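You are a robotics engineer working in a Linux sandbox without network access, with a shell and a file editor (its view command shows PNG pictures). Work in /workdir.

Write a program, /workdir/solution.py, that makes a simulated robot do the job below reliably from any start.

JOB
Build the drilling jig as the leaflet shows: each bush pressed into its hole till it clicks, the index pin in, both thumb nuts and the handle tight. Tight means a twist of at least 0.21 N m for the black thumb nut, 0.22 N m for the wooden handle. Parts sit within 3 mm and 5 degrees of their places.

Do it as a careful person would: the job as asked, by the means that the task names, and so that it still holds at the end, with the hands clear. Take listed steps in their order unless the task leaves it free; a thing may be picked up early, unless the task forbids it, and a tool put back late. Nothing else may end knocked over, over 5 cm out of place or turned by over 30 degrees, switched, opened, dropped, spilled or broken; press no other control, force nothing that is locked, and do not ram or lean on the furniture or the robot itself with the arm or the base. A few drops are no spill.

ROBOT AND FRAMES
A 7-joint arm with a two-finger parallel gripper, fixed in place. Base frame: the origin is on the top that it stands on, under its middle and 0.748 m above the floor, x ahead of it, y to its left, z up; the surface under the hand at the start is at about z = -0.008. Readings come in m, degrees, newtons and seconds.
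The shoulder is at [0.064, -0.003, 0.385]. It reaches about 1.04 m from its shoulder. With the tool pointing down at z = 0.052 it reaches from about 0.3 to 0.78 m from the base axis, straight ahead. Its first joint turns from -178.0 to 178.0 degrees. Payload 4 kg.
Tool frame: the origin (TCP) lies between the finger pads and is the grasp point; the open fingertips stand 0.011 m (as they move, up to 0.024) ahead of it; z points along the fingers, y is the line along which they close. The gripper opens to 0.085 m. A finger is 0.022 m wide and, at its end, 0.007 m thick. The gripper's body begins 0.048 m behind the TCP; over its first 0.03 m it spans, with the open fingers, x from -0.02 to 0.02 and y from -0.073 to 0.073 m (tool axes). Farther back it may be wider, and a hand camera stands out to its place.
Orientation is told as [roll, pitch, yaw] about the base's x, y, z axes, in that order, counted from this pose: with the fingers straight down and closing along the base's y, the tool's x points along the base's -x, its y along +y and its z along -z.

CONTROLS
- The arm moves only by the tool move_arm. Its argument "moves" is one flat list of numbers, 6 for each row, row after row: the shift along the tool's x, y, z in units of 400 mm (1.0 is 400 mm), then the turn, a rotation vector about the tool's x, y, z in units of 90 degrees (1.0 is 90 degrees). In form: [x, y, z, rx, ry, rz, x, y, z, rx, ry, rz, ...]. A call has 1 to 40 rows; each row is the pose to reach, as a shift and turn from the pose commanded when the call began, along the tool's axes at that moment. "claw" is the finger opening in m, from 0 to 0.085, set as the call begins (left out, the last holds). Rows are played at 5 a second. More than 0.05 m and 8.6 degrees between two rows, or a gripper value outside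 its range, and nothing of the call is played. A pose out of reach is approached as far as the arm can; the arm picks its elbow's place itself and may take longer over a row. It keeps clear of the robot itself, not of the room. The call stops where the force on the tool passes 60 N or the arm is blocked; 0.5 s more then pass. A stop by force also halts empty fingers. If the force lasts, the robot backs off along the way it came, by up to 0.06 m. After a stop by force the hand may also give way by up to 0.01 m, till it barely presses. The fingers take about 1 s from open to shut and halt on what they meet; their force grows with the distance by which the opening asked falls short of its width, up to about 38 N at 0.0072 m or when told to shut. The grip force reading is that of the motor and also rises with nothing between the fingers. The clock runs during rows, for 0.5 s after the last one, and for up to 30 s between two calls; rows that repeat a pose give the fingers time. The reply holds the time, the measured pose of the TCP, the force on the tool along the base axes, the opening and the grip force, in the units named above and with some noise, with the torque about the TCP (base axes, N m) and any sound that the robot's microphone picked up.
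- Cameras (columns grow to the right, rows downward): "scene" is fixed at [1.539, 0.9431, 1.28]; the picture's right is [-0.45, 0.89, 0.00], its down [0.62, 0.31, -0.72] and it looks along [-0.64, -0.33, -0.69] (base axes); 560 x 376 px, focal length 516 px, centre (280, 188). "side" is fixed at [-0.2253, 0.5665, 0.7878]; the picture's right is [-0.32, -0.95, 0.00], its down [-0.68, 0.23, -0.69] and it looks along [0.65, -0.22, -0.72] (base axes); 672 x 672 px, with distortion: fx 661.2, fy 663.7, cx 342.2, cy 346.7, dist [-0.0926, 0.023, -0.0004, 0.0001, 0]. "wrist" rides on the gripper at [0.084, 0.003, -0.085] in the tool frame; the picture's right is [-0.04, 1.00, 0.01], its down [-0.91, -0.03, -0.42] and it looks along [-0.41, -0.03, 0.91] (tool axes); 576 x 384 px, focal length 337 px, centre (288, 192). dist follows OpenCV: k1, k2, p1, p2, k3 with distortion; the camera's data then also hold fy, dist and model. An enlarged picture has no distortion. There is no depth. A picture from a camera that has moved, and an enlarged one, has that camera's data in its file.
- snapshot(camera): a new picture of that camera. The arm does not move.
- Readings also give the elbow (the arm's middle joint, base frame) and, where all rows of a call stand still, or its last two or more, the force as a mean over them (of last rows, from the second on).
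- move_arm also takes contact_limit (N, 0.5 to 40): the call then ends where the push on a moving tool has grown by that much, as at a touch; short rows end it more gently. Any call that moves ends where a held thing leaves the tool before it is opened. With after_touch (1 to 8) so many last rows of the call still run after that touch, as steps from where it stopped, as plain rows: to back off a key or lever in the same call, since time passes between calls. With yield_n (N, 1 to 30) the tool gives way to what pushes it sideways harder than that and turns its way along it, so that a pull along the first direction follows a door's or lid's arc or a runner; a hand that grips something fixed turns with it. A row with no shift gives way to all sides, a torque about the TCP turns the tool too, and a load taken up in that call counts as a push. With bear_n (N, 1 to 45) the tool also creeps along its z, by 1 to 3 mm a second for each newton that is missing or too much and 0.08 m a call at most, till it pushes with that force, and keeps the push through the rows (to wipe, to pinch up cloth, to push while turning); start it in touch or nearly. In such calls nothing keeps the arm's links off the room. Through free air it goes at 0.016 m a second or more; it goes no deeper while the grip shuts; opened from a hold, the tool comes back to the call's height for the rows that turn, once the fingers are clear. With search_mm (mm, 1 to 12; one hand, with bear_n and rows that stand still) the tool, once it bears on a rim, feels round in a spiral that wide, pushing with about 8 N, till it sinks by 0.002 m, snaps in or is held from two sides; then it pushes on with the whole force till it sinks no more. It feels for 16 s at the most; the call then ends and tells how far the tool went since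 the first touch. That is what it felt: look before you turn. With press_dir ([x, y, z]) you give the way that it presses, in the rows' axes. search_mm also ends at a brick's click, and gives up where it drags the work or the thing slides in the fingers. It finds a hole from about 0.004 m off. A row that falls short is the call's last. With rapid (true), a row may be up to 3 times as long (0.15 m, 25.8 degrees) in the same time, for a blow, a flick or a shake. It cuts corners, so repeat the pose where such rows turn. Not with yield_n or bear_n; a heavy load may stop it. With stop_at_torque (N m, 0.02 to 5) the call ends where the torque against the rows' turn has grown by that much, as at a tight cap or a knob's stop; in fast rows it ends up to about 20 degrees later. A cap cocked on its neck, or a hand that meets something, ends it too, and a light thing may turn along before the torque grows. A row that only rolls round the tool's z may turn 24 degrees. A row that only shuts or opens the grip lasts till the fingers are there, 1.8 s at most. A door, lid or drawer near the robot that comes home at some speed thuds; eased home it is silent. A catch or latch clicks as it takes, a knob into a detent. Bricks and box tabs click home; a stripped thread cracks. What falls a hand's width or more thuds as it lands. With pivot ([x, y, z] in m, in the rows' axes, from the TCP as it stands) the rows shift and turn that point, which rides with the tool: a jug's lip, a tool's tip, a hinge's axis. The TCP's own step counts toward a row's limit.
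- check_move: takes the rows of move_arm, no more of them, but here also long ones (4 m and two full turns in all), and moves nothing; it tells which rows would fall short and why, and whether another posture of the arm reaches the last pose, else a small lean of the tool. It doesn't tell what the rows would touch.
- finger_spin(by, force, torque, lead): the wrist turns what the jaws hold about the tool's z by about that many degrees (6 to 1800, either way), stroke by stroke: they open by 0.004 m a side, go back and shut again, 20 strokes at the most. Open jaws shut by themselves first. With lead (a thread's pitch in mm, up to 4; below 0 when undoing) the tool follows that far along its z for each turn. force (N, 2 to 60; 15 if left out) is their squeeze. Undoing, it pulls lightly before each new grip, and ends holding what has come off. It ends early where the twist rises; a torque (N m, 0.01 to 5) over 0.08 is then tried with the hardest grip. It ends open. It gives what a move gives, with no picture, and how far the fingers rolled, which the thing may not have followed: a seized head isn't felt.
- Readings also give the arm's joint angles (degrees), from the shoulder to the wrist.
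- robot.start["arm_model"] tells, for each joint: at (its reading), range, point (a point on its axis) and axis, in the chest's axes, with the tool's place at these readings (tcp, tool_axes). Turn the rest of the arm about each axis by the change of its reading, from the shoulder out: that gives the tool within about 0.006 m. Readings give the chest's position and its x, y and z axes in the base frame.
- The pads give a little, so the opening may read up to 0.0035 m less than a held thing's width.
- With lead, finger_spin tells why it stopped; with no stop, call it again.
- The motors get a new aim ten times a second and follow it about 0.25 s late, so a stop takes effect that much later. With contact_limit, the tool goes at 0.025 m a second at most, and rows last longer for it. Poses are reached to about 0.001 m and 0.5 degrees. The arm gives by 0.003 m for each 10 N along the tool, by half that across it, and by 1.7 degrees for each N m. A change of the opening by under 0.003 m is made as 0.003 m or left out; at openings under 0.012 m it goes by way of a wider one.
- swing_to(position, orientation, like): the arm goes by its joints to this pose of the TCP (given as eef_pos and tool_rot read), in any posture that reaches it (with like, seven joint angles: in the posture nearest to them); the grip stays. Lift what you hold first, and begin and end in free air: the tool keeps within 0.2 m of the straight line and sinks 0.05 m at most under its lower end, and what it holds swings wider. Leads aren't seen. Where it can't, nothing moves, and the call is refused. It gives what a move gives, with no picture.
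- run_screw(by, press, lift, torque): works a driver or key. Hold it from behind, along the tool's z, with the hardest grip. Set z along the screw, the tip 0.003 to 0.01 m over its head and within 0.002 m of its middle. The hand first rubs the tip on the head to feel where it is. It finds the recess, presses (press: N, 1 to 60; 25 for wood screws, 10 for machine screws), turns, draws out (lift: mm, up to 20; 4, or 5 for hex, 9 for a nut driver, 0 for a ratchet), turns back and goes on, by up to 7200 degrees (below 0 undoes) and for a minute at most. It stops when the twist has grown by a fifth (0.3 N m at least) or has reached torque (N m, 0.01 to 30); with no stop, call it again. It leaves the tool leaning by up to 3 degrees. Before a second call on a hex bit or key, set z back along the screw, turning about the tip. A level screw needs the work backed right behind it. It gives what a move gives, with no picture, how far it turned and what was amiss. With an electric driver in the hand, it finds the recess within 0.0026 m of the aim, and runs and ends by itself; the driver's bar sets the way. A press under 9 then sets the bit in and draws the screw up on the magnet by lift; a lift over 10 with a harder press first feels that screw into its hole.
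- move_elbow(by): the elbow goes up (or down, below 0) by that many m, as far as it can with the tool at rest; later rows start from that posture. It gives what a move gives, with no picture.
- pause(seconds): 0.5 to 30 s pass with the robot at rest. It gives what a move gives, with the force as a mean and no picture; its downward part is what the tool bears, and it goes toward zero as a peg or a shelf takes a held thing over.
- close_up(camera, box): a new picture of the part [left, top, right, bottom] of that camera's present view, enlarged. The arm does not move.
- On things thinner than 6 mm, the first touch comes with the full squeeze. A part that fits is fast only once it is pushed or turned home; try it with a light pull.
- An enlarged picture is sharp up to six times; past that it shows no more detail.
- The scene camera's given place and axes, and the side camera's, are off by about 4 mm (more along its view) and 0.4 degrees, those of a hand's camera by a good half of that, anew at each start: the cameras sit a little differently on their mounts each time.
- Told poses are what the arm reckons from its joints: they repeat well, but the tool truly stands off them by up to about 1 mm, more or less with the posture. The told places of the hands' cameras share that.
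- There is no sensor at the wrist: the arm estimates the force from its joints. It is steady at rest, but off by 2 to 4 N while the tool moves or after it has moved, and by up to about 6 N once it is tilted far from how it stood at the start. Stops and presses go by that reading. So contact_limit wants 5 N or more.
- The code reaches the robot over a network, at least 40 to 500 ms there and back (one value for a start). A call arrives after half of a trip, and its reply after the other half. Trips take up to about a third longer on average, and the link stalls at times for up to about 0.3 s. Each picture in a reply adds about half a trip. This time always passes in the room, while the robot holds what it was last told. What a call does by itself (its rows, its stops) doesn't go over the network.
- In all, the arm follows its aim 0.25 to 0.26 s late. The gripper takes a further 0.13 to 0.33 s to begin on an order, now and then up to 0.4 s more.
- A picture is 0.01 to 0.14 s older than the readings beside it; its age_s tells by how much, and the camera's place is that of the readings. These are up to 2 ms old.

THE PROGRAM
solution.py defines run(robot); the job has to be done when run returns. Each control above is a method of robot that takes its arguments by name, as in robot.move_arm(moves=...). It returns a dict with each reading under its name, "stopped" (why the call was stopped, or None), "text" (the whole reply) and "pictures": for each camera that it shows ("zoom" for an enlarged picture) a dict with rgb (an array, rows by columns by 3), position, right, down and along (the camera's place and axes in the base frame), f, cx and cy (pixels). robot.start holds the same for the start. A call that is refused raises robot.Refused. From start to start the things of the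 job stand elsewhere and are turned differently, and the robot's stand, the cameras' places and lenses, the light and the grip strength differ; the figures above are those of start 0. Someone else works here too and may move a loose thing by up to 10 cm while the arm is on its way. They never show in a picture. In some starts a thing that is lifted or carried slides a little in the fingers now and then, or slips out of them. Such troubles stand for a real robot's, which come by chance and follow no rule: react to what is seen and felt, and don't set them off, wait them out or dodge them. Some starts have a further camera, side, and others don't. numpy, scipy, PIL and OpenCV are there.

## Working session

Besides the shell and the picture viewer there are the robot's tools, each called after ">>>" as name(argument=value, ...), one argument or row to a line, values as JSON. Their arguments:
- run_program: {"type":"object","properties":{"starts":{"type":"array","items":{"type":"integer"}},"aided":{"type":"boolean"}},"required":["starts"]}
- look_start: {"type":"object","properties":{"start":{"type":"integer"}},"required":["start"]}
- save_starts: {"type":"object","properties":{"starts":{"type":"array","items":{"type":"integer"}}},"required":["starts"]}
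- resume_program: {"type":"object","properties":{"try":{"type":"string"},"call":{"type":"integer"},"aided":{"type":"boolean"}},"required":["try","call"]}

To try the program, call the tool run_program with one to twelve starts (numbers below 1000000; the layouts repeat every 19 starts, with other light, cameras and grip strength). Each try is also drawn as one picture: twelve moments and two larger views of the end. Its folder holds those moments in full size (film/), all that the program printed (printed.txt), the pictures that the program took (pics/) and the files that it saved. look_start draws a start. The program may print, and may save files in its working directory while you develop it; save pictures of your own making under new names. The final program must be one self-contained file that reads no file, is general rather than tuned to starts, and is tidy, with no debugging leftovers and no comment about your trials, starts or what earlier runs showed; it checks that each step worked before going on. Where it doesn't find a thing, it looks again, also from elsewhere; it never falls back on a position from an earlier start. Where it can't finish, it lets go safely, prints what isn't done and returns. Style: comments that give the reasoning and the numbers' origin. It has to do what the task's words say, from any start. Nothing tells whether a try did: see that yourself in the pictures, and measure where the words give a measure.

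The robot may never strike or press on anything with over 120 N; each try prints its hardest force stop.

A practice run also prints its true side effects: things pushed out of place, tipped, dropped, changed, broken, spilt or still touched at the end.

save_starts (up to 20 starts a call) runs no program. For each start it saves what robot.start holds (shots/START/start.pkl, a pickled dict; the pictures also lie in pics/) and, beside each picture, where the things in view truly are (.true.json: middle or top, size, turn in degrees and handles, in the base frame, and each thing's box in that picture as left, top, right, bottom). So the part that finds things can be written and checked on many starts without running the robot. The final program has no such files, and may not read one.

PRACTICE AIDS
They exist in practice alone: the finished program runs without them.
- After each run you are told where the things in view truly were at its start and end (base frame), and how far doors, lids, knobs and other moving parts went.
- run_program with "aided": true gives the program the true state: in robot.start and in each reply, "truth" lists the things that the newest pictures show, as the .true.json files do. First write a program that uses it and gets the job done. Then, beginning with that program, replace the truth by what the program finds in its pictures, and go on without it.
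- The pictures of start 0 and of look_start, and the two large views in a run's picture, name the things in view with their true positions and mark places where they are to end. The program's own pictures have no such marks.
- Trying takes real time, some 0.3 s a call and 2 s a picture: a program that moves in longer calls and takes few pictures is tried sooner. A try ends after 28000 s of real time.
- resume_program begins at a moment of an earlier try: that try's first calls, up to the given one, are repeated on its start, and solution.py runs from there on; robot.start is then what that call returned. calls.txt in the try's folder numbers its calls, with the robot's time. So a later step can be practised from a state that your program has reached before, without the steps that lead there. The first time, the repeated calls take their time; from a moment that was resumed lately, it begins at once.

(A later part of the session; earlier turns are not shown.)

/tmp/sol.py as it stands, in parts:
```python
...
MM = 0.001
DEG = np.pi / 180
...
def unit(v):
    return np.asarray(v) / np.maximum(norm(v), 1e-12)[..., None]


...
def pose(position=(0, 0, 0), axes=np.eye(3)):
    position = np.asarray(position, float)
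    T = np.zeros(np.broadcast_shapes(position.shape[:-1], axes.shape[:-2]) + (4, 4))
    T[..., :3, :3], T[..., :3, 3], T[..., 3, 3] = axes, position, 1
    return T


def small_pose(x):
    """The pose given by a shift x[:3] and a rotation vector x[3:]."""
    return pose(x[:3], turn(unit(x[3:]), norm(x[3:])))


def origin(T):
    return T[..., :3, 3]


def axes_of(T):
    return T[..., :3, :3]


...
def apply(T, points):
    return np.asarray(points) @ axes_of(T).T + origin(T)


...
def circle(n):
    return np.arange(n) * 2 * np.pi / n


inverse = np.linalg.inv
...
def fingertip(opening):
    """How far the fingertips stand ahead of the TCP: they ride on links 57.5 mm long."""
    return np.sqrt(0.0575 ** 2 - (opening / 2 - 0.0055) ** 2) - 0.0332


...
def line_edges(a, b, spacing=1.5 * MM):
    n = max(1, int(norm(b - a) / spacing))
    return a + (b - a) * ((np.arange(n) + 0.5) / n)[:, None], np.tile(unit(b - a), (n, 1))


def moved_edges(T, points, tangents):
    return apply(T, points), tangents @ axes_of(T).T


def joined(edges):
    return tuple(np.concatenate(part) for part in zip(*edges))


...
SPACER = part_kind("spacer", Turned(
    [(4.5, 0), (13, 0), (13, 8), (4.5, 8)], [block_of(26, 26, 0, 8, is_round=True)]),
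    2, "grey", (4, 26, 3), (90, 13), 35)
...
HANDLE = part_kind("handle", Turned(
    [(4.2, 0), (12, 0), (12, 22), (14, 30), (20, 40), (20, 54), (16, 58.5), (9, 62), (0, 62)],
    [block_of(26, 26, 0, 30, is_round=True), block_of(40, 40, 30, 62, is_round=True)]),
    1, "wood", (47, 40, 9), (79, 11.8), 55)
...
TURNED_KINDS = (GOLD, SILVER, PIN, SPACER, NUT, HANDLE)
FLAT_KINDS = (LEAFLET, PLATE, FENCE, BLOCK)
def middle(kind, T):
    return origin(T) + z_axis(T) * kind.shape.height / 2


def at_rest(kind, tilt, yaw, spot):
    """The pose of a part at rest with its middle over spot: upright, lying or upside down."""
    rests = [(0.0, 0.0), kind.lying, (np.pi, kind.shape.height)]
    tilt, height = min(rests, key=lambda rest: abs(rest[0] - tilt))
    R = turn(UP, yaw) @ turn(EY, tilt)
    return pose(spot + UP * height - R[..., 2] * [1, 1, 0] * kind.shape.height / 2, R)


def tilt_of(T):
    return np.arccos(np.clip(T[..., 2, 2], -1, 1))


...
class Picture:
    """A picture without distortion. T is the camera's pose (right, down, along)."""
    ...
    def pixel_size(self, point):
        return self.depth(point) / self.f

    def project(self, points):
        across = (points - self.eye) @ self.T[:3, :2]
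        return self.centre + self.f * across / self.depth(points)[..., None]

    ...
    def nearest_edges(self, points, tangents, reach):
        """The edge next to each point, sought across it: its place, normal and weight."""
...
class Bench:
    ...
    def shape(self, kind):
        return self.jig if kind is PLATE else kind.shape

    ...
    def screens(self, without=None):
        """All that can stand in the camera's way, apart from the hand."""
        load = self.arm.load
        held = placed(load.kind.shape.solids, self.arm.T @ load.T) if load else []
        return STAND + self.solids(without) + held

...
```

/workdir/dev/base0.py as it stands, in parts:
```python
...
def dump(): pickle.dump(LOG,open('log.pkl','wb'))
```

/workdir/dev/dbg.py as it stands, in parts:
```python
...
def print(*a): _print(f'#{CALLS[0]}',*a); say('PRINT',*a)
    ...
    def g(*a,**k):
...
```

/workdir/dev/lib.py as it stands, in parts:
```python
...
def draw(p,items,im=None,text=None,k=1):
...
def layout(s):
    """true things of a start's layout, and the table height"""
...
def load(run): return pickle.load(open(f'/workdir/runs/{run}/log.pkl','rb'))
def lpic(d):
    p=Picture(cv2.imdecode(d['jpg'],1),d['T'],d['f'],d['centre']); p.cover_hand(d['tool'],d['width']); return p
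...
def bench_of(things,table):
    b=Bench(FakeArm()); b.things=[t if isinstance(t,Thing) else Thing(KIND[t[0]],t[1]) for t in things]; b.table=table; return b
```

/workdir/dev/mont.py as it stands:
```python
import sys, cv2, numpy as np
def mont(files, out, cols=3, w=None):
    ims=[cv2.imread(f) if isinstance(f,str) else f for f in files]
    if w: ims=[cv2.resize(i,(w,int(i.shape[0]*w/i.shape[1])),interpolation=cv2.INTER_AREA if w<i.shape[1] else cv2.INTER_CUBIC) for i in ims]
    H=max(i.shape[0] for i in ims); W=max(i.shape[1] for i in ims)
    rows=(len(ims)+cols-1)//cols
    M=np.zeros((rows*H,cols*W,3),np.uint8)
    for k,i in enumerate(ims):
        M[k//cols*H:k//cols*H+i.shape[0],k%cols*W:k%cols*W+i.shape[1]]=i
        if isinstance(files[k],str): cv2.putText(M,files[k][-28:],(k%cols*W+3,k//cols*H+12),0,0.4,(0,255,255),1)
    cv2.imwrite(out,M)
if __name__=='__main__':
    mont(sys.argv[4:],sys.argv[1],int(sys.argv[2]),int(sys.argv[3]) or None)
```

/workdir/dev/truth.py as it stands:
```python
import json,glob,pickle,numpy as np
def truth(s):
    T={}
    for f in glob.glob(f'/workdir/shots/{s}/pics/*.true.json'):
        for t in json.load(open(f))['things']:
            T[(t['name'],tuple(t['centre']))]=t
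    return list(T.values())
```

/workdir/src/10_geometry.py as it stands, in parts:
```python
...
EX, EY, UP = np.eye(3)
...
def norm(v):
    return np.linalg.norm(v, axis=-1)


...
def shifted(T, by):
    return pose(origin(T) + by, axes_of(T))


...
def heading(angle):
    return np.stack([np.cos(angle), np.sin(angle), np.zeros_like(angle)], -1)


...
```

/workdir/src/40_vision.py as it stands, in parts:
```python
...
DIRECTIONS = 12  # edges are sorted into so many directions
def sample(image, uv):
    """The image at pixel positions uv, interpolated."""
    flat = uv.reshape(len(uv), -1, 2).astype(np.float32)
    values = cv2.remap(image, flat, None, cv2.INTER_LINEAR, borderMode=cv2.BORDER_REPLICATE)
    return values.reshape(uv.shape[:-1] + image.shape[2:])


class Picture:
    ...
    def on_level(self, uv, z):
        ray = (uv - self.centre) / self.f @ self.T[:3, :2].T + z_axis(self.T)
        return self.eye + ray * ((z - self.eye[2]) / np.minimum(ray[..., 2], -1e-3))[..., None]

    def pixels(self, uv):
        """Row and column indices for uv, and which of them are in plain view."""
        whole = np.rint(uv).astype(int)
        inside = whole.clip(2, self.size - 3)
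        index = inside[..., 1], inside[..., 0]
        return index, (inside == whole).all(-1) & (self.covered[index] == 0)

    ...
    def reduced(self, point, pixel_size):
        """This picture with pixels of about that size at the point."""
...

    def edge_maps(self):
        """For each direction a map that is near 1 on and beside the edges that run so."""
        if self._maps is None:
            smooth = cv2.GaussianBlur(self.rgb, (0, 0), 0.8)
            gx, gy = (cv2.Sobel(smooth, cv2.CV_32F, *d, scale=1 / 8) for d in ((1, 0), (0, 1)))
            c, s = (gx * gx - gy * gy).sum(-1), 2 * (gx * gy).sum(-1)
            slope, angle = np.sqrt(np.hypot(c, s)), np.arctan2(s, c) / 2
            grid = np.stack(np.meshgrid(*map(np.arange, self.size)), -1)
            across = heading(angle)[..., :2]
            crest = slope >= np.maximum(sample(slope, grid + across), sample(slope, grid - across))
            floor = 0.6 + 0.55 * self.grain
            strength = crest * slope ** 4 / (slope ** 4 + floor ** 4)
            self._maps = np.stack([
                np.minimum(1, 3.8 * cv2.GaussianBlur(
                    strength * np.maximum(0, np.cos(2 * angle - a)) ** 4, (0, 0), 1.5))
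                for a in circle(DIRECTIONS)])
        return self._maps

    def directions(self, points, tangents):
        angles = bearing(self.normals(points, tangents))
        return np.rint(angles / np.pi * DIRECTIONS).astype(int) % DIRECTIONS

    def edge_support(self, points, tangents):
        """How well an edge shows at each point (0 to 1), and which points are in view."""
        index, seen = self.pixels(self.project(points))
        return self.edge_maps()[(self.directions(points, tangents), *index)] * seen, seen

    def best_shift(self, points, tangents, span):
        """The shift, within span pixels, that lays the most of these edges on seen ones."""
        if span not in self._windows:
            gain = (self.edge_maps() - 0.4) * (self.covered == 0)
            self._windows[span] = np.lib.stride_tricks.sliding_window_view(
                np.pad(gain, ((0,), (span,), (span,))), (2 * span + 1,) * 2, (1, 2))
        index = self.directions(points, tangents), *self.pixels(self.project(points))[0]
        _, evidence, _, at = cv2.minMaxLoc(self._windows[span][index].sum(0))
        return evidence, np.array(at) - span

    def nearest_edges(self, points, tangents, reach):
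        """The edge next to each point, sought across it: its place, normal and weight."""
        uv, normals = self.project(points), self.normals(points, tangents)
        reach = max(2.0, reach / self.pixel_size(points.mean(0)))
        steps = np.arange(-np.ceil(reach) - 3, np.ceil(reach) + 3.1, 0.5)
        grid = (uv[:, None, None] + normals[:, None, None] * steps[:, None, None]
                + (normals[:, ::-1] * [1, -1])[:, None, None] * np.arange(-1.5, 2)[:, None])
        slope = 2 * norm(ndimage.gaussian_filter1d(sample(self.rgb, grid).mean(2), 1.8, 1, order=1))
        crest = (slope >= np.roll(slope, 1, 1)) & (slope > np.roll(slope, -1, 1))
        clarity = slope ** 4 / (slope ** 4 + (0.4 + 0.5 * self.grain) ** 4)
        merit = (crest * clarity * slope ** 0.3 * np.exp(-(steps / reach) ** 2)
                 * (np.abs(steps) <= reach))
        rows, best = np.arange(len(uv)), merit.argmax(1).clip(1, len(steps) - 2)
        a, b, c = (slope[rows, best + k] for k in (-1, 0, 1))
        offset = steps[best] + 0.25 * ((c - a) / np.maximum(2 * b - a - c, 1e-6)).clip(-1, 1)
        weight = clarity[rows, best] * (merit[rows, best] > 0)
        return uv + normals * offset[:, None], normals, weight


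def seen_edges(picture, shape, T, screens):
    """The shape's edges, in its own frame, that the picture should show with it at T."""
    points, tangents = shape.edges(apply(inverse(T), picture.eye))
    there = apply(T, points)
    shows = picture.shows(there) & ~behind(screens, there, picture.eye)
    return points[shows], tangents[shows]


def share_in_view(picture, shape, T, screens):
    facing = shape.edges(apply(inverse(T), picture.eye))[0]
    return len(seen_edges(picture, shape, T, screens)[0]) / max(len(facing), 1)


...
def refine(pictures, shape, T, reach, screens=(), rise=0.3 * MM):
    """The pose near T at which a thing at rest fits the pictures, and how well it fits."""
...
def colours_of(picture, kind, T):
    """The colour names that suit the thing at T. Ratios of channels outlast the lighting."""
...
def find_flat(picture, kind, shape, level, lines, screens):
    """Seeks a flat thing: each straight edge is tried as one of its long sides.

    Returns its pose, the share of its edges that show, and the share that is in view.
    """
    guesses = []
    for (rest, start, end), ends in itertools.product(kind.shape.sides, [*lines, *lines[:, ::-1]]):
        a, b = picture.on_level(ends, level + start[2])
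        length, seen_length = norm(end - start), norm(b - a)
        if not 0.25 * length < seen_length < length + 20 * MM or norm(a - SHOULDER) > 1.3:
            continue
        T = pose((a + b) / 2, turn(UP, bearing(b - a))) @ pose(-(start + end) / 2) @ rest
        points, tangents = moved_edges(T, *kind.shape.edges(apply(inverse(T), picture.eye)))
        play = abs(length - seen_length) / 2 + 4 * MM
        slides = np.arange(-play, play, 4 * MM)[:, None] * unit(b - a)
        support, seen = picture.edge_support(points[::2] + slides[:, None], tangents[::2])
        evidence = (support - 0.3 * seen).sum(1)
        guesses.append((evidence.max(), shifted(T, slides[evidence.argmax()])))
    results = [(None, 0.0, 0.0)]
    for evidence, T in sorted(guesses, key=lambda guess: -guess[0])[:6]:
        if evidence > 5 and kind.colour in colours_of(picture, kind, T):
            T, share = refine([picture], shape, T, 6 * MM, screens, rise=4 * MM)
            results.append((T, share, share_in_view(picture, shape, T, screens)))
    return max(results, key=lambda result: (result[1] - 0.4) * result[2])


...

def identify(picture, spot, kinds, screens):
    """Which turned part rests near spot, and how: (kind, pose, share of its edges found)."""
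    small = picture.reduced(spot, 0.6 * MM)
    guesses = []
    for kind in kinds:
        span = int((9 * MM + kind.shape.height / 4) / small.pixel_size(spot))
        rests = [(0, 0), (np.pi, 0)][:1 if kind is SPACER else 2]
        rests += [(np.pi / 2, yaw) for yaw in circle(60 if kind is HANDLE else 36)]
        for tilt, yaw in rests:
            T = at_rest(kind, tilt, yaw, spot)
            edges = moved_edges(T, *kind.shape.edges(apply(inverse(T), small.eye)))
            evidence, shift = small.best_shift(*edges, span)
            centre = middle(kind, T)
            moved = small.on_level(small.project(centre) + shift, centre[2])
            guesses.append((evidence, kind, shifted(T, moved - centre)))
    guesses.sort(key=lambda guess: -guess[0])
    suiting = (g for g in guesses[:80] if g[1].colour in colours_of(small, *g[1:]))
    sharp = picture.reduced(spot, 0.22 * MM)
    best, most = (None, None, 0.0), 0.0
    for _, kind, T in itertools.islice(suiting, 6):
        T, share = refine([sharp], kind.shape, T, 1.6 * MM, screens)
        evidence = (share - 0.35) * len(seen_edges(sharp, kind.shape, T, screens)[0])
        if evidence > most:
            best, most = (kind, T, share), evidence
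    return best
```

View /workdir/view/a.png

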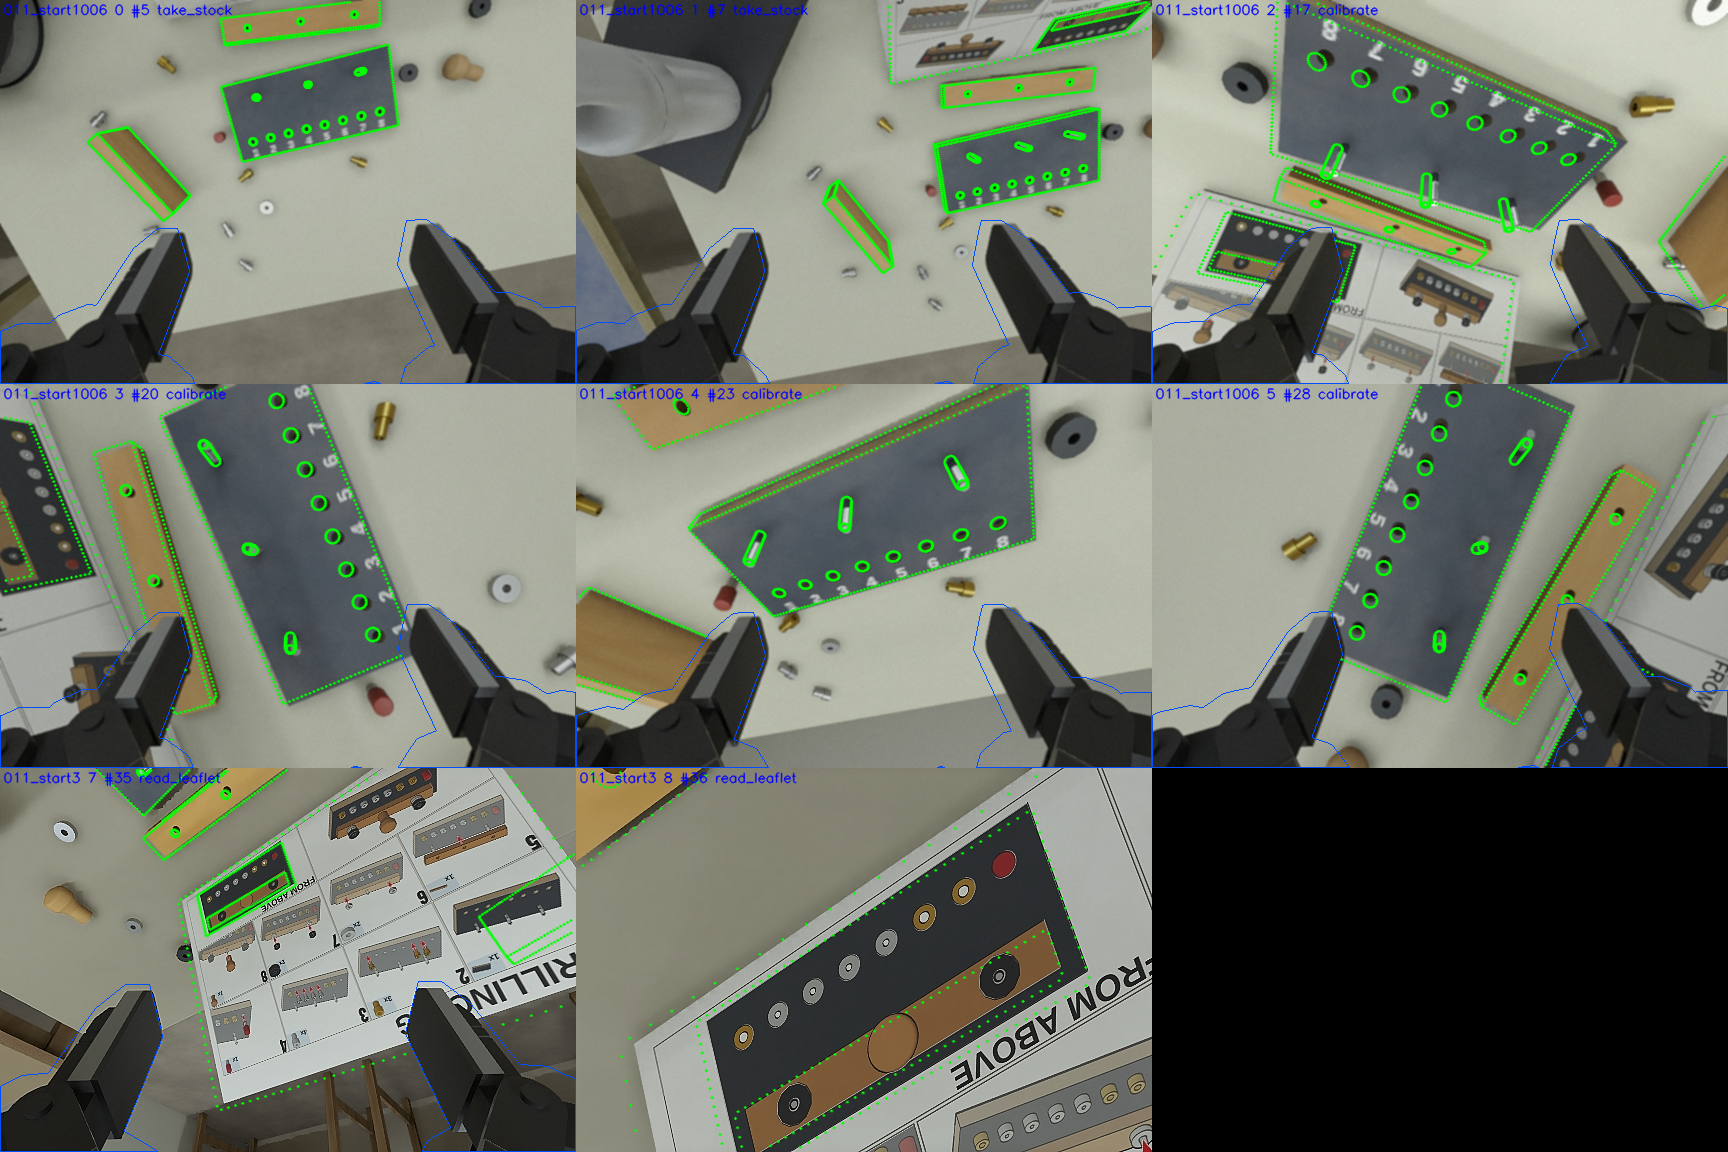

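```bash
cd /workdir && cat > /tmp/a.py <<'E'
import sys; sys.path.insert(0,'/workdir/dev')
from lib import *
def fingers(o):
    E=[]
    for s in(-1,1):
        P=lambda x,y,z:np.array([x*MM,s*(o/2+y*MM),fingertip(o)+z*MM])
        for a,b in(((-11,0,-6),(-11,0,-34)),((-7,0,0),(7,0,0)),((11,1.5,0),(11,5.5,0)),((11,0,-4),(11,0,-34)),((11,7,-4),(11,7,-34)),((11,1.5,-37.5),(11,5.5,-37.5))):
            E.append(line_edges(P(*a),P(*b),.5*MM))
    return E
ims=[]
for run in sorted(glob.glob('runs/01[01]*')):
    L=load(run[5:])
    if not L['err'][:3,3].any(): continue
    R=[]
    for d in L['pics']:
        if d['point'] is None and d['err'][:3,3].any():
            p=lpic(d); r=[]
            for e in fingers(d['width']):
                pts,tg=moved_edges(d['tool'],*e); uv,n,w=p.nearest_edges(pts,tg,2*MM)
                r.append(np.median(((uv-p.project(pts))*n).sum(1))*p.pixel_size(pts.mean(0))*1000)
            R.append(r); last=d
    R=np.array(R); print(run[5:],np.median(R,0).round(2),'sd',np.median(np.abs(R-np.median(R,0)),0).mean().round(2),last['width'],(origin(inverse(last['tool'])@last['T'])*1000).round(1))
    p=lpic(last); im=cv2.resize((255*(p.rgb[...,::-1]/255)**.6).astype(np.uint8),None,fx=3,fy=3,interpolation=cv2.INTER_CUBIC)
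    for u in (p.project(apply(last['tool'],joined(fingers(last['width']))[0][::3]))+.5)*3: cv2.circle(im,tuple(u.astype(int)),1,(0,255,0),-1)
    u=u.astype(int); ims.append(im[u[1]-300:u[1]+150,u[0]-300:u[0]+60])
mont(ims,'view/a.png',5)
E
python /tmp/a.py
```

```text
010_start0 [-0.04 -0.11  0.78 -1.26  0.33 -0.36  0.26 -0.05 -1.44  1.13 -0.14  0.44] sd 0.31 0.0853 [ 85.4   4.  -88.1]
010_start18 [-0.68  0.51  1.6  -0.66 -0.2  -0.39 -0.33  0.3  -0.55  0.87 -0.69  0.17] sd 0.24 0.0851 [ 78.2  -4.5 -88.8]
011_start1005 [-1.36  1.32  0.33 -1.11 -0.98 -0.23 -1.4   1.26 -0.45 -0.15  1.04 -0.38] sd 0.28 0.0851 [ 80.2  -6.3 -84.6]
011_start11 [ 0.05 -0.19  1.35 -1.18  0.41 -0.22  0.54 -0.34 -1.34  0.66  0.17  0.41] sd 0.2 0.0853 [ 84.4  -0.2 -83.4]
011_start12 [-0.18 -0.53  1.07 -1.1   0.11 -0.79  0.11  0.55 -1.05  1.13 -0.17  0.84] sd 0.29 0.0853 [ 78.9  -1.5 -78.5]
011_start2 [-0.26 -0.12  1.38 -1.37 -0.03 -0.65 -0.08  0.42 -1.32  1.09 -0.43  0.68] sd 0.2 0.0853 [ 80.8   4.2 -85.4]
011_start3 [-0.02 -0.35  1.23 -1.35  0.31 -0.57  0.18  0.08 -1.43  1.1  -0.15  0.37] sd 0.25 0.0852 [ 72.5  -1.8 -77.9]
011_start4 [ 0.15 -0.71  1.17 -1.11  0.41 -1.11  0.64 -0.02 -1.06  0.66  0.35  1.24] sd 0.15 0.0853 [ 80.9   2.9 -77.8]
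011_start6 [ 0.48 -0.63  1.24 -0.9   0.63 -0.58  0.59 -0.07 -1.23  0.65  0.3   0.85] sd 0.24 0.0853 [ 81.1   2.3 -80.2]
```

View /workdir/view/a.png

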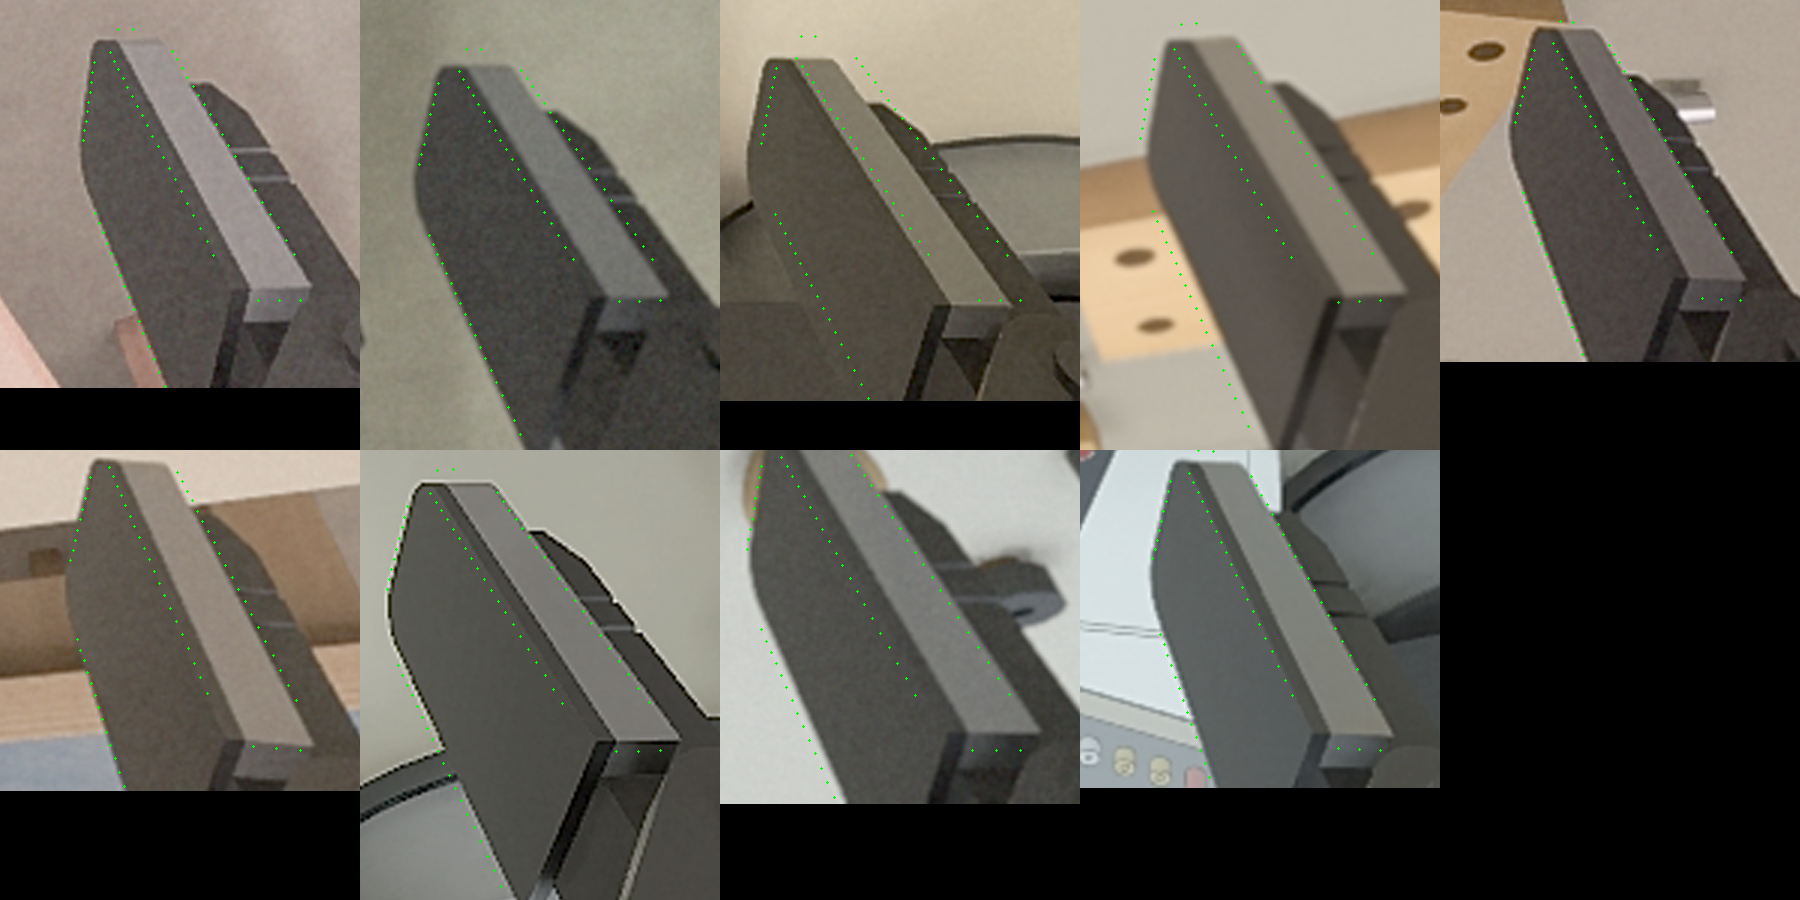

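```bash
cd /workdir && cat > /tmp/a.py <<'E'
import sys; sys.path.insert(0,'/workdir/dev')
from lib import *
from scipy.optimize import least_squares
runs=[]
for run in sorted(glob.glob('runs/01[01]*')):
    L=load(run[5:])
    if not L['err'][:3,3].any(): continue
    D=[d for d in L['pics'] if d['point'] is None and d['err'][:3,3].any()]
    M=np.array([inverse(d['T'])@d['tool'] for d in D]); R=Rotation.from_matrix(axes_of(M)); Mm=pose(origin(M).mean(0),R.mean().as_matrix())
    print(run[5:],origin(inverse(Mm)@M).std(0)*1000,(R.mean().inv()*R).as_rotvec().std(0)/DEG,np.mean([d['width'] for d in D]).round(5),np.std([d['width'] for d in D]).round(5))
    p=Picture(np.mean([lpic(d).rgb for d in D],0),inverse(Mm),D[0]['f'],D[0]['centre']); runs.append((p,L['err']))
pickle.dump(runs,open('/tmp/fing.pkl','wb'))
ims=[]
for p,e in runs[:9:2]:
    im=cv2.resize((255*(p.rgb[...,::-1]/255)**.6).astype(np.uint8),None,fx=4,fy=4,interpolation=cv2.INTER_CUBIC); u=(p.project(np.array([.011,.0425,.011]))*4).astype(int)
    ims.append(im[u[1]-30:u[1]+560,u[0]-90:u[0]+310])
mont(ims,'view/a.png',5)
E
python /tmp/a.py
```

```text
010_start0 [0.279 0.319 0.361] [0.067 0.033 0.056] 0.0853 0.0
010_start18 [0.205 0.202 0.161] [0.06  0.085 0.034] 0.0851 0.0
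011_start1005 [0.278 0.268 0.375] [0.084 0.064 0.122] 0.0851 0.0
011_start11 [0.175 0.22  0.208] [0.066 0.086 0.112] 0.0853 0.0
011_start12 [0.243 0.297 0.355] [0.092 0.1   0.067] 0.0853 0.0
011_start2 [0.203 0.201 0.352] [0.056 0.071 0.044] 0.0853 0.0
011_start3 [0.354 0.242 0.284] [0.066 0.054 0.055] 0.0852 0.0
011_start4 [0.269 0.253 0.325] [0.054 0.063 0.04 ] 0.0853 0.0
011_start6 [0.302 0.241 0.378] [0.068 0.061 0.051] 0.08514 0.00015
```

View /workdir/view/a.png

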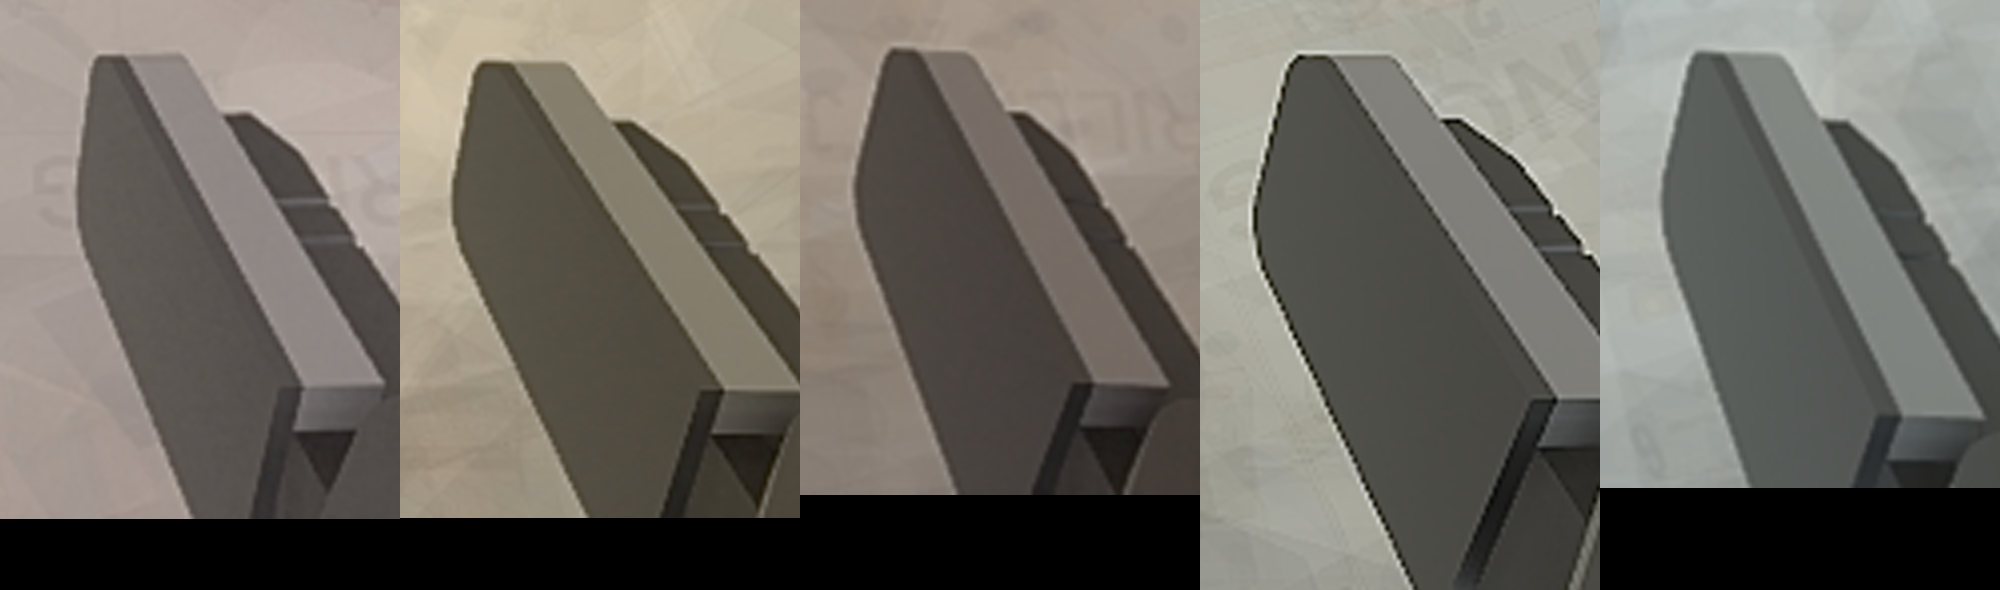

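```bash
cd /workdir && cat > /tmp/a.py <<'E'
import sys; sys.path.insert(0,'/workdir/dev')
from lib import *
from scipy.optimize import least_squares
runs=pickle.load(open('/tmp/fing.pkl','rb'))
def fingers(m,o=.0852):
    P=[];Tg=[]
    for s in(-1,1):
        f=lambda x,y,z:np.array([x*MM,s*(o/2+y*MM),fingertip(o)+z*MM])
        for a,b,n in(((-11,m[0],-6),(-11,m[1],-34),20),((-6,m[2],0),(6,m[2],0),12),((11,2,m[3]),(11,5.5,m[3]),10),((11,m[4],-5),(11,m[5],-34),20),((11,m[6],-14),(11,m[7],-34),20),((11,2.5,m[8]),(11,6,m[8]),10)):
            P.append(np.linspace(f(*a),f(*b),n)); Tg.append(np.tile(unit(f(*b)-f(*a)),(n,1)))
    return np.concatenate(P),np.concatenate(Tg)
x=np.r_[0,0,.2,-2.2,1.4,1.4,7,7,-36.7,np.zeros(6*len(runs))]
x[9+6*2+1]=-1.4
place=lambda x,k:small_pose(x[9+6*k:15+6*k]*([MM]*3+[DEG]*3))
for reach in(1,.7,.5,.4):
    obs=[p.nearest_edges(*moved_edges(place(x,k),*fingers(x)),reach*MM) for k,(p,e) in enumerate(runs)]
    def res(x):
        P=fingers(x)[0]
        return np.concatenate([((p.project(apply(place(x,k),P))-obs[k][0])*obs[k][1]).sum(1)*obs[k][2] for k,(p,e) in enumerate(runs)]+[.3*x[9:]/np.tile([.5,.5,.5,.1,.1,.1],len(runs))])
    r=least_squares(res,x,loss='soft_l1',f_scale=.4); x=r.x; print(x[:9],np.median(np.abs(r.fun)))
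for k,(p,e) in enumerate(runs): print(x[9+6*k:15+6*k], 'total err',origin(e@inverse(p.T)@inverse(place(x,k))@p.T)*1000)
print(fingertip(.0852))
E
python /tmp/a.py
```

```text
[  0.129   0.06   -0.071  -3.114   1.499   1.523   6.657   6.648 -37.109] 0.07410171420068824
[  0.097   0.044  -0.021  -3.331   1.457   1.488   6.615   6.605 -37.288] 0.06273981829623847
[  0.096   0.043  -0.022  -3.332   1.455   1.488   6.614   6.605 -37.29 ] 0.06322994266794381
[  0.096   0.043  -0.022  -3.332   1.456   1.488   6.614   6.605 -37.289] 0.0636385426792756
[ 0.256  0.102 -0.035  0.064  0.057  0.011] total err [-0.831  0.099 -2.572]
[ 0.041 -0.387 -0.002 -0.083 -0.213  0.132] total err [-1.417 -0.445 -3.894]
[-0.242 -1.475 -0.022 -0.303  0.043  0.128] total err [-0.585  0.559 -0.1  ]
[ 0.478  0.295 -0.348  0.1   -0.066 -0.034] total err [-3.271 -1.733  1.058]
[ 0.324 -0.042  0.761 -0.009  0.052 -0.002] total err [-0.01  -2.458  2.896]
[ 0.319 -0.232  0.247 -0.052 -0.059 -0.004] total err [-1.446  2.608  0.583]
[ 0.177  0.13   0.199 -0.088 -0.04   0.067] total err [0.322 2.254 4.255]
[ 0.602  0.399  0.713  0.062 -0.015 -0.115] total err [-2.476  0.192  5.659]
[ 0.201  0.433  0.524  0.077  0.08  -0.228] total err [-0.918  1.087  5.193]
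0.01072994422942055
```

```bash
cd /workdir && python - <<'E'
s=open('src/40_vision.py').read()
a=s.index('    def edge_maps('); b=s.index('    def directions(')
s=s[:a]+'''    def edge_maps(self):
        """For each direction a map that is near 1 on and beside the edges that run so.

        An edge is a slope that is much steeper than the slope round it, which leaves out
        soft shadows and the gleam on round metal.
        """
        if self._maps is None:
            grid = np.stack(np.meshgrid(*[np.arange(-5, 6)] * 2, [0]), -1)[:, :, 0]
            slopes = []
            for angle in circle(DIRECTIONS) / 2:
                across, along = grid @ heading(angle), grid @ heading(angle + np.pi / 2)
                fine, wide = (across * np.exp(-(across / width) ** 2 / 2 - along ** 2 / 8)
                              for width in (0.8, 2.2))
                fine, wide = (cv2.filter2D(self.rgb, -1, k / (k * across).sum()) for k in (fine, wide))
                slopes.append(np.minimum(norm(fine), 2 * norm(fine - wide)))
            steepest = cv2.dilate(np.max(slopes, 0), np.ones((3, 3), np.uint8)) + 1e-3
            self._maps = np.stack([np.minimum(1, 3.5 * cv2.GaussianBlur(
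                self.clarity(slope) * (slope / steepest) ** 8, (0, 0), 1.5)) for slope in slopes])
        return self._maps

    def clarity(self, slope):
        """How far a slope stands out from the grain, from 0 to 1."""
        return slope ** 3 / (slope ** 3 + (0.6 + 0.55 * self.grain) ** 3)

'''+s[b:]
a=s.index('    def edge_support('); b=s.index('    def best_shift(')
s=s[:a]+'''    def best_offset(self, points, tangents, offsets):
        """Of these offsets in space, the one that lays the most of these edges on seen ones."""
        index, seen = self.pixels(self.project(points + offsets[:, None]))
        gain = (self.edge_maps()[(self.directions(points, tangents), *index)] - 0.3) * seen
        return gain.sum(1).max(), offsets[gain.sum(1).argmax()]

'''+s[b:]
a=s.index('    def best_shift('); b=s.index('    def nearest_edges(')
s=s[:a]+'''    def best_shift(self, points, tangents, span):
        """Likewise for every other shift in the picture within span pixels, which is quicker."""
        if span not in self._windows:
            gain = (self.edge_maps() - 0.3) * (self.covered == 0)
            self._windows[span] = np.lib.stride_tricks.sliding_window_view(
                np.pad(gain, ((0,), (span,), (span,))), (2 * span + 1,) * 2, (1, 2))[..., ::2, ::2]
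        index = self.directions(points, tangents), *self.pixels(self.project(points))[0]
        evidence = np.tensordot(self.lengths(points, tangents), self._windows[span][index], 1)
        _, most, _, at = cv2.minMaxLoc(evidence)
        return most, 2 * np.array(at) - span

    def lengths(self, points, tangents):
        """How much of each piece of edge is left after foreshortening."""
        return norm(np.cross(tangents, unit(points - self.eye))).astype(np.float32)

'''+s[b:]
a=s.index('        slope = 2 * norm(ndimage.gaussian_filter1d'); b=s.index('        rows, best = np.arange(len(uv))')
s=s[:a]+'''        profiles = sample(self.rgb, grid).mean(2)
        fine, wide = (2 * ndimage.gaussian_filter1d(profiles, width, 1, order=1, mode="nearest")
                      for width in (1.6, 4.4))
        slope = np.minimum(1.3 * norm(fine), 2 * norm(fine - wide))
        crest = (slope >= np.roll(slope, 1, 1)) & (slope > np.roll(slope, -1, 1))
        clarity = self.clarity(slope)
        merit = (crest * clarity * slope ** 0.5 * np.exp(-(steps / reach) ** 2)
                 * (np.abs(steps) <= reach))
'''+s[b:]
s=s.replace("steps = np.arange(-np.ceil(reach) - 3, np.ceil(reach) + 3.1, 0.5)","steps = np.arange(-np.ceil(reach) - 6, np.ceil(reach) + 6.1, 0.5)").replace("np.arange(-1.5, 2)[:, None]","np.arange(-2.5, 3)[:, None]")
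s=s.replace('''        support, seen = picture.edge_support(points[::2] + slides[:, None], tangents[::2])
        evidence = (support - 0.3 * seen).sum(1)
        guesses.append((evidence.max(), shifted(T, slides[evidence.argmax()])))
''','''        evidence, slide = picture.best_offset(points[::2], tangents[::2], slides)
        guesses.append((evidence, shifted(T, slide)))
''')
a=s.index('def identify(')
s=s[:a]+'''def identify(picture, spot, kinds, screens):
    """Which turned part rests near spot, and how: (kind, pose, share of its edges found)."""
    picture = picture.reduced(spot, 0.27 * MM)
    guesses = []
    for kind in kinds:
        span = int((9 * MM + kind.shape.height / 4) / picture.pixel_size(spot))
        rests = [(0, 0), (np.pi, 0)][:1 if kind is SPACER else 2]
        rests += [(np.pi / 2, yaw) for yaw in circle(90 if kind is HANDLE else 48)]
        for tilt, yaw in rests:
            T = at_rest(kind, tilt, yaw, spot)
            edges = moved_edges(T, *kind.shape.edges(apply(inverse(T), picture.eye)))
            evidence, shift = picture.best_shift(*edges, span)
            centre = middle(kind, T)
            moved = picture.on_level(picture.project(centre) + shift, centre[2])
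            guesses.append((evidence, kind, shifted(T, moved - centre)))
    guesses.sort(key=lambda guess: -guess[0])
    suiting = (g for g in guesses[:120] if g[1].colour in colours_of(picture, *g[1:]))
    best, most = (None, None, 0.0), 0.0
    for _, kind, T in itertools.islice(suiting, 6):
        T, share = refine([picture], kind.shape, T, 1.6 * MM, screens)
        edges = moved_edges(T, *seen_edges(picture, kind.shape, T, screens))
        evidence = (share - 0.3) * picture.lengths(*edges).sum()
        if evidence > most and share_in_view(picture, kind.shape, T, screens) > 0.6:
            best, most = (kind, T, share), evidence
    return best


'''
open('src/40_vision.py','w').write(s)
s=open('src/10_geometry.py').read()
s=s.replace("    return np.linalg.norm(v, axis=-1)\n",'    return np.sqrt(np.einsum("...i,...i", v, v))\n')
open('src/10_geometry.py','w').write(s)
E
cat > dev/ev_ident.py <<'E'
import os; os.environ['OMP_NUM_THREADS']=os.environ['OPENBLAS_NUM_THREADS']='1'
import sys; sys.path.insert(0,'/workdir/dev')
from lib import *
from multiprocessing import Pool
cv2.setNumThreads(1)
def one(run):
    L=load(run); true,table=layout(int(run.split('start')[1])); out=[]
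    for i,d in enumerate(L['pics']):
        if d['who'] not in('note_part','close_look'): continue
        p=lpic(d); spot=d['point']-UP*12*MM
        near=min([t for t in true if t.kind in TURNED_KINDS],key=lambda t:norm((middle(t.kind,t.T)-spot)[:2]))
        off=norm((middle(near.kind,near.T)-spot)[:2])
        if off>.03 and run[:3]=='010' and i%3: continue
        b=bench_of([t for t in true if t.kind in FLAT_KINDS],d['table'])
        t=time.time(); kind,T,share=identify(p,spot,TURNED_KINDS,b.screens()); t=time.time()-t
        ok=kind is near.kind and norm(origin(T)-origin(near.T))<5*MM
        ln=p.lengths(*moved_edges(T,*seen_edges(p,kind.shape,T,b.screens()))).sum() if kind else 0
        vis=share_in_view(p,near.kind.shape,near.T,b.screens()) if off<.025 else 0
        im=draw(p,[(kind.shape,T)] if kind else [],text=f'{run[9:]}:{i} {kind and kind.name} {share:.2f} o{off*1e3:.0f} g{p.grain:.1f}',k=.5)
        out.append(dict(run=run,i=i,who=d['who'],true=near.kind.name if vis>.7 else None,kind=kind and kind.name,ok=ok,share=share,ln=ln,t=t,im=im,tilt=kind and round(tilt_of(T)/DEG),err=ok and (middle(kind,T)-middle(kind,near.T))*1e3))
    return out
if __name__=='__main__':
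    R=sum(Pool(2).map(one,[r[5:] for r in sorted(glob.glob('runs/01[01]*'))],1),[]); pickle.dump(R,open('/tmp/ev.pkl','wb'))
    print('time',np.mean([r['t'] for r in R]))
    for who in('note_part','close_look'):
      for k in TURNED_KINDS:
        S=[r for r in R if r['true']==k.name and r['who']==who]; g=[r['share'] for r in S if r['ok']]
        print(who,k.name,len(g),'/',len(S),np.percentile(g,[0,10,50]),'len',np.median([r['ln'] for r in S]))
    F=sorted([r for r in R if not r['ok']],key=lambda r:-r['share']); print(len(F),[(r['kind'],r['tilt'],round(r['share'],2),round(r['ln'])) for r in F[:14]])
    M=[r for r in R if r['true'] and not r['ok']][:21]; M+=sorted([r for r in R if r['ok']],key=lambda r:r['share'])[:28-len(M)]
    mont([r['im'] for r in F[:14]+M],'view/a.png',7)
E
time python dev/ev_ident.py
```

```text
time 0.9197281695819869
note_part gold bush 36 / 37 [0.887 0.942 0.968] len 91.35108
note_part silver bush 58 / 61 [0.793 0.885 0.952] len 87.57087
note_part index pin 15 / 15 [0.797 0.845 0.897] len 63.932728
note_part spacer 38 / 39 [0.904 0.937 0.964] len 97.309555
note_part thumb nut 42 / 42 [0.879 0.915 0.973] len 107.81925
note_part handle 25 / 25 [0.824 0.845 0.958] len 118.71126
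close_look gold bush 20 / 21 [0.595 0.918 0.982] len 103.50101
close_look silver bush 25 / 26 [0.843 0.874 0.949] len 94.97086
close_look index pin 7 / 7 [0.818 0.826 0.868] len 68.087776
close_look spacer 13 / 13 [0.924 0.936 0.962] len 101.32808
close_look thumb nut 13 / 13 [0.973 0.975 0.983] len 105.75881
close_look handle 7 / 7 [0.956 0.96  0.977] len 117.60036
225 [('spacer', 90, 0.86, 64), ('spacer', 90, 0.86, 75), ('spacer', 90, 0.77, 76), ('spacer', 90, 0.76, 76), ('spacer', 90, 0.75, 76), ('spacer', 90, 0.73, 75), ('spacer', 90, 0.72, 76), ('spacer', 90, 0.72, 76), ('spacer', 90, 0.71, 49), ('spacer', 90, 0.7, 76), ('spacer', 90, 0.69, 76), ('spacer', 90, 0.68, 81), ('thumb nut', 90, 0.68, 74), ('gold bush', 90, 0.68, 89)]
real	4m48.871s
user	8m1.584s
sys	0m14.895s
```

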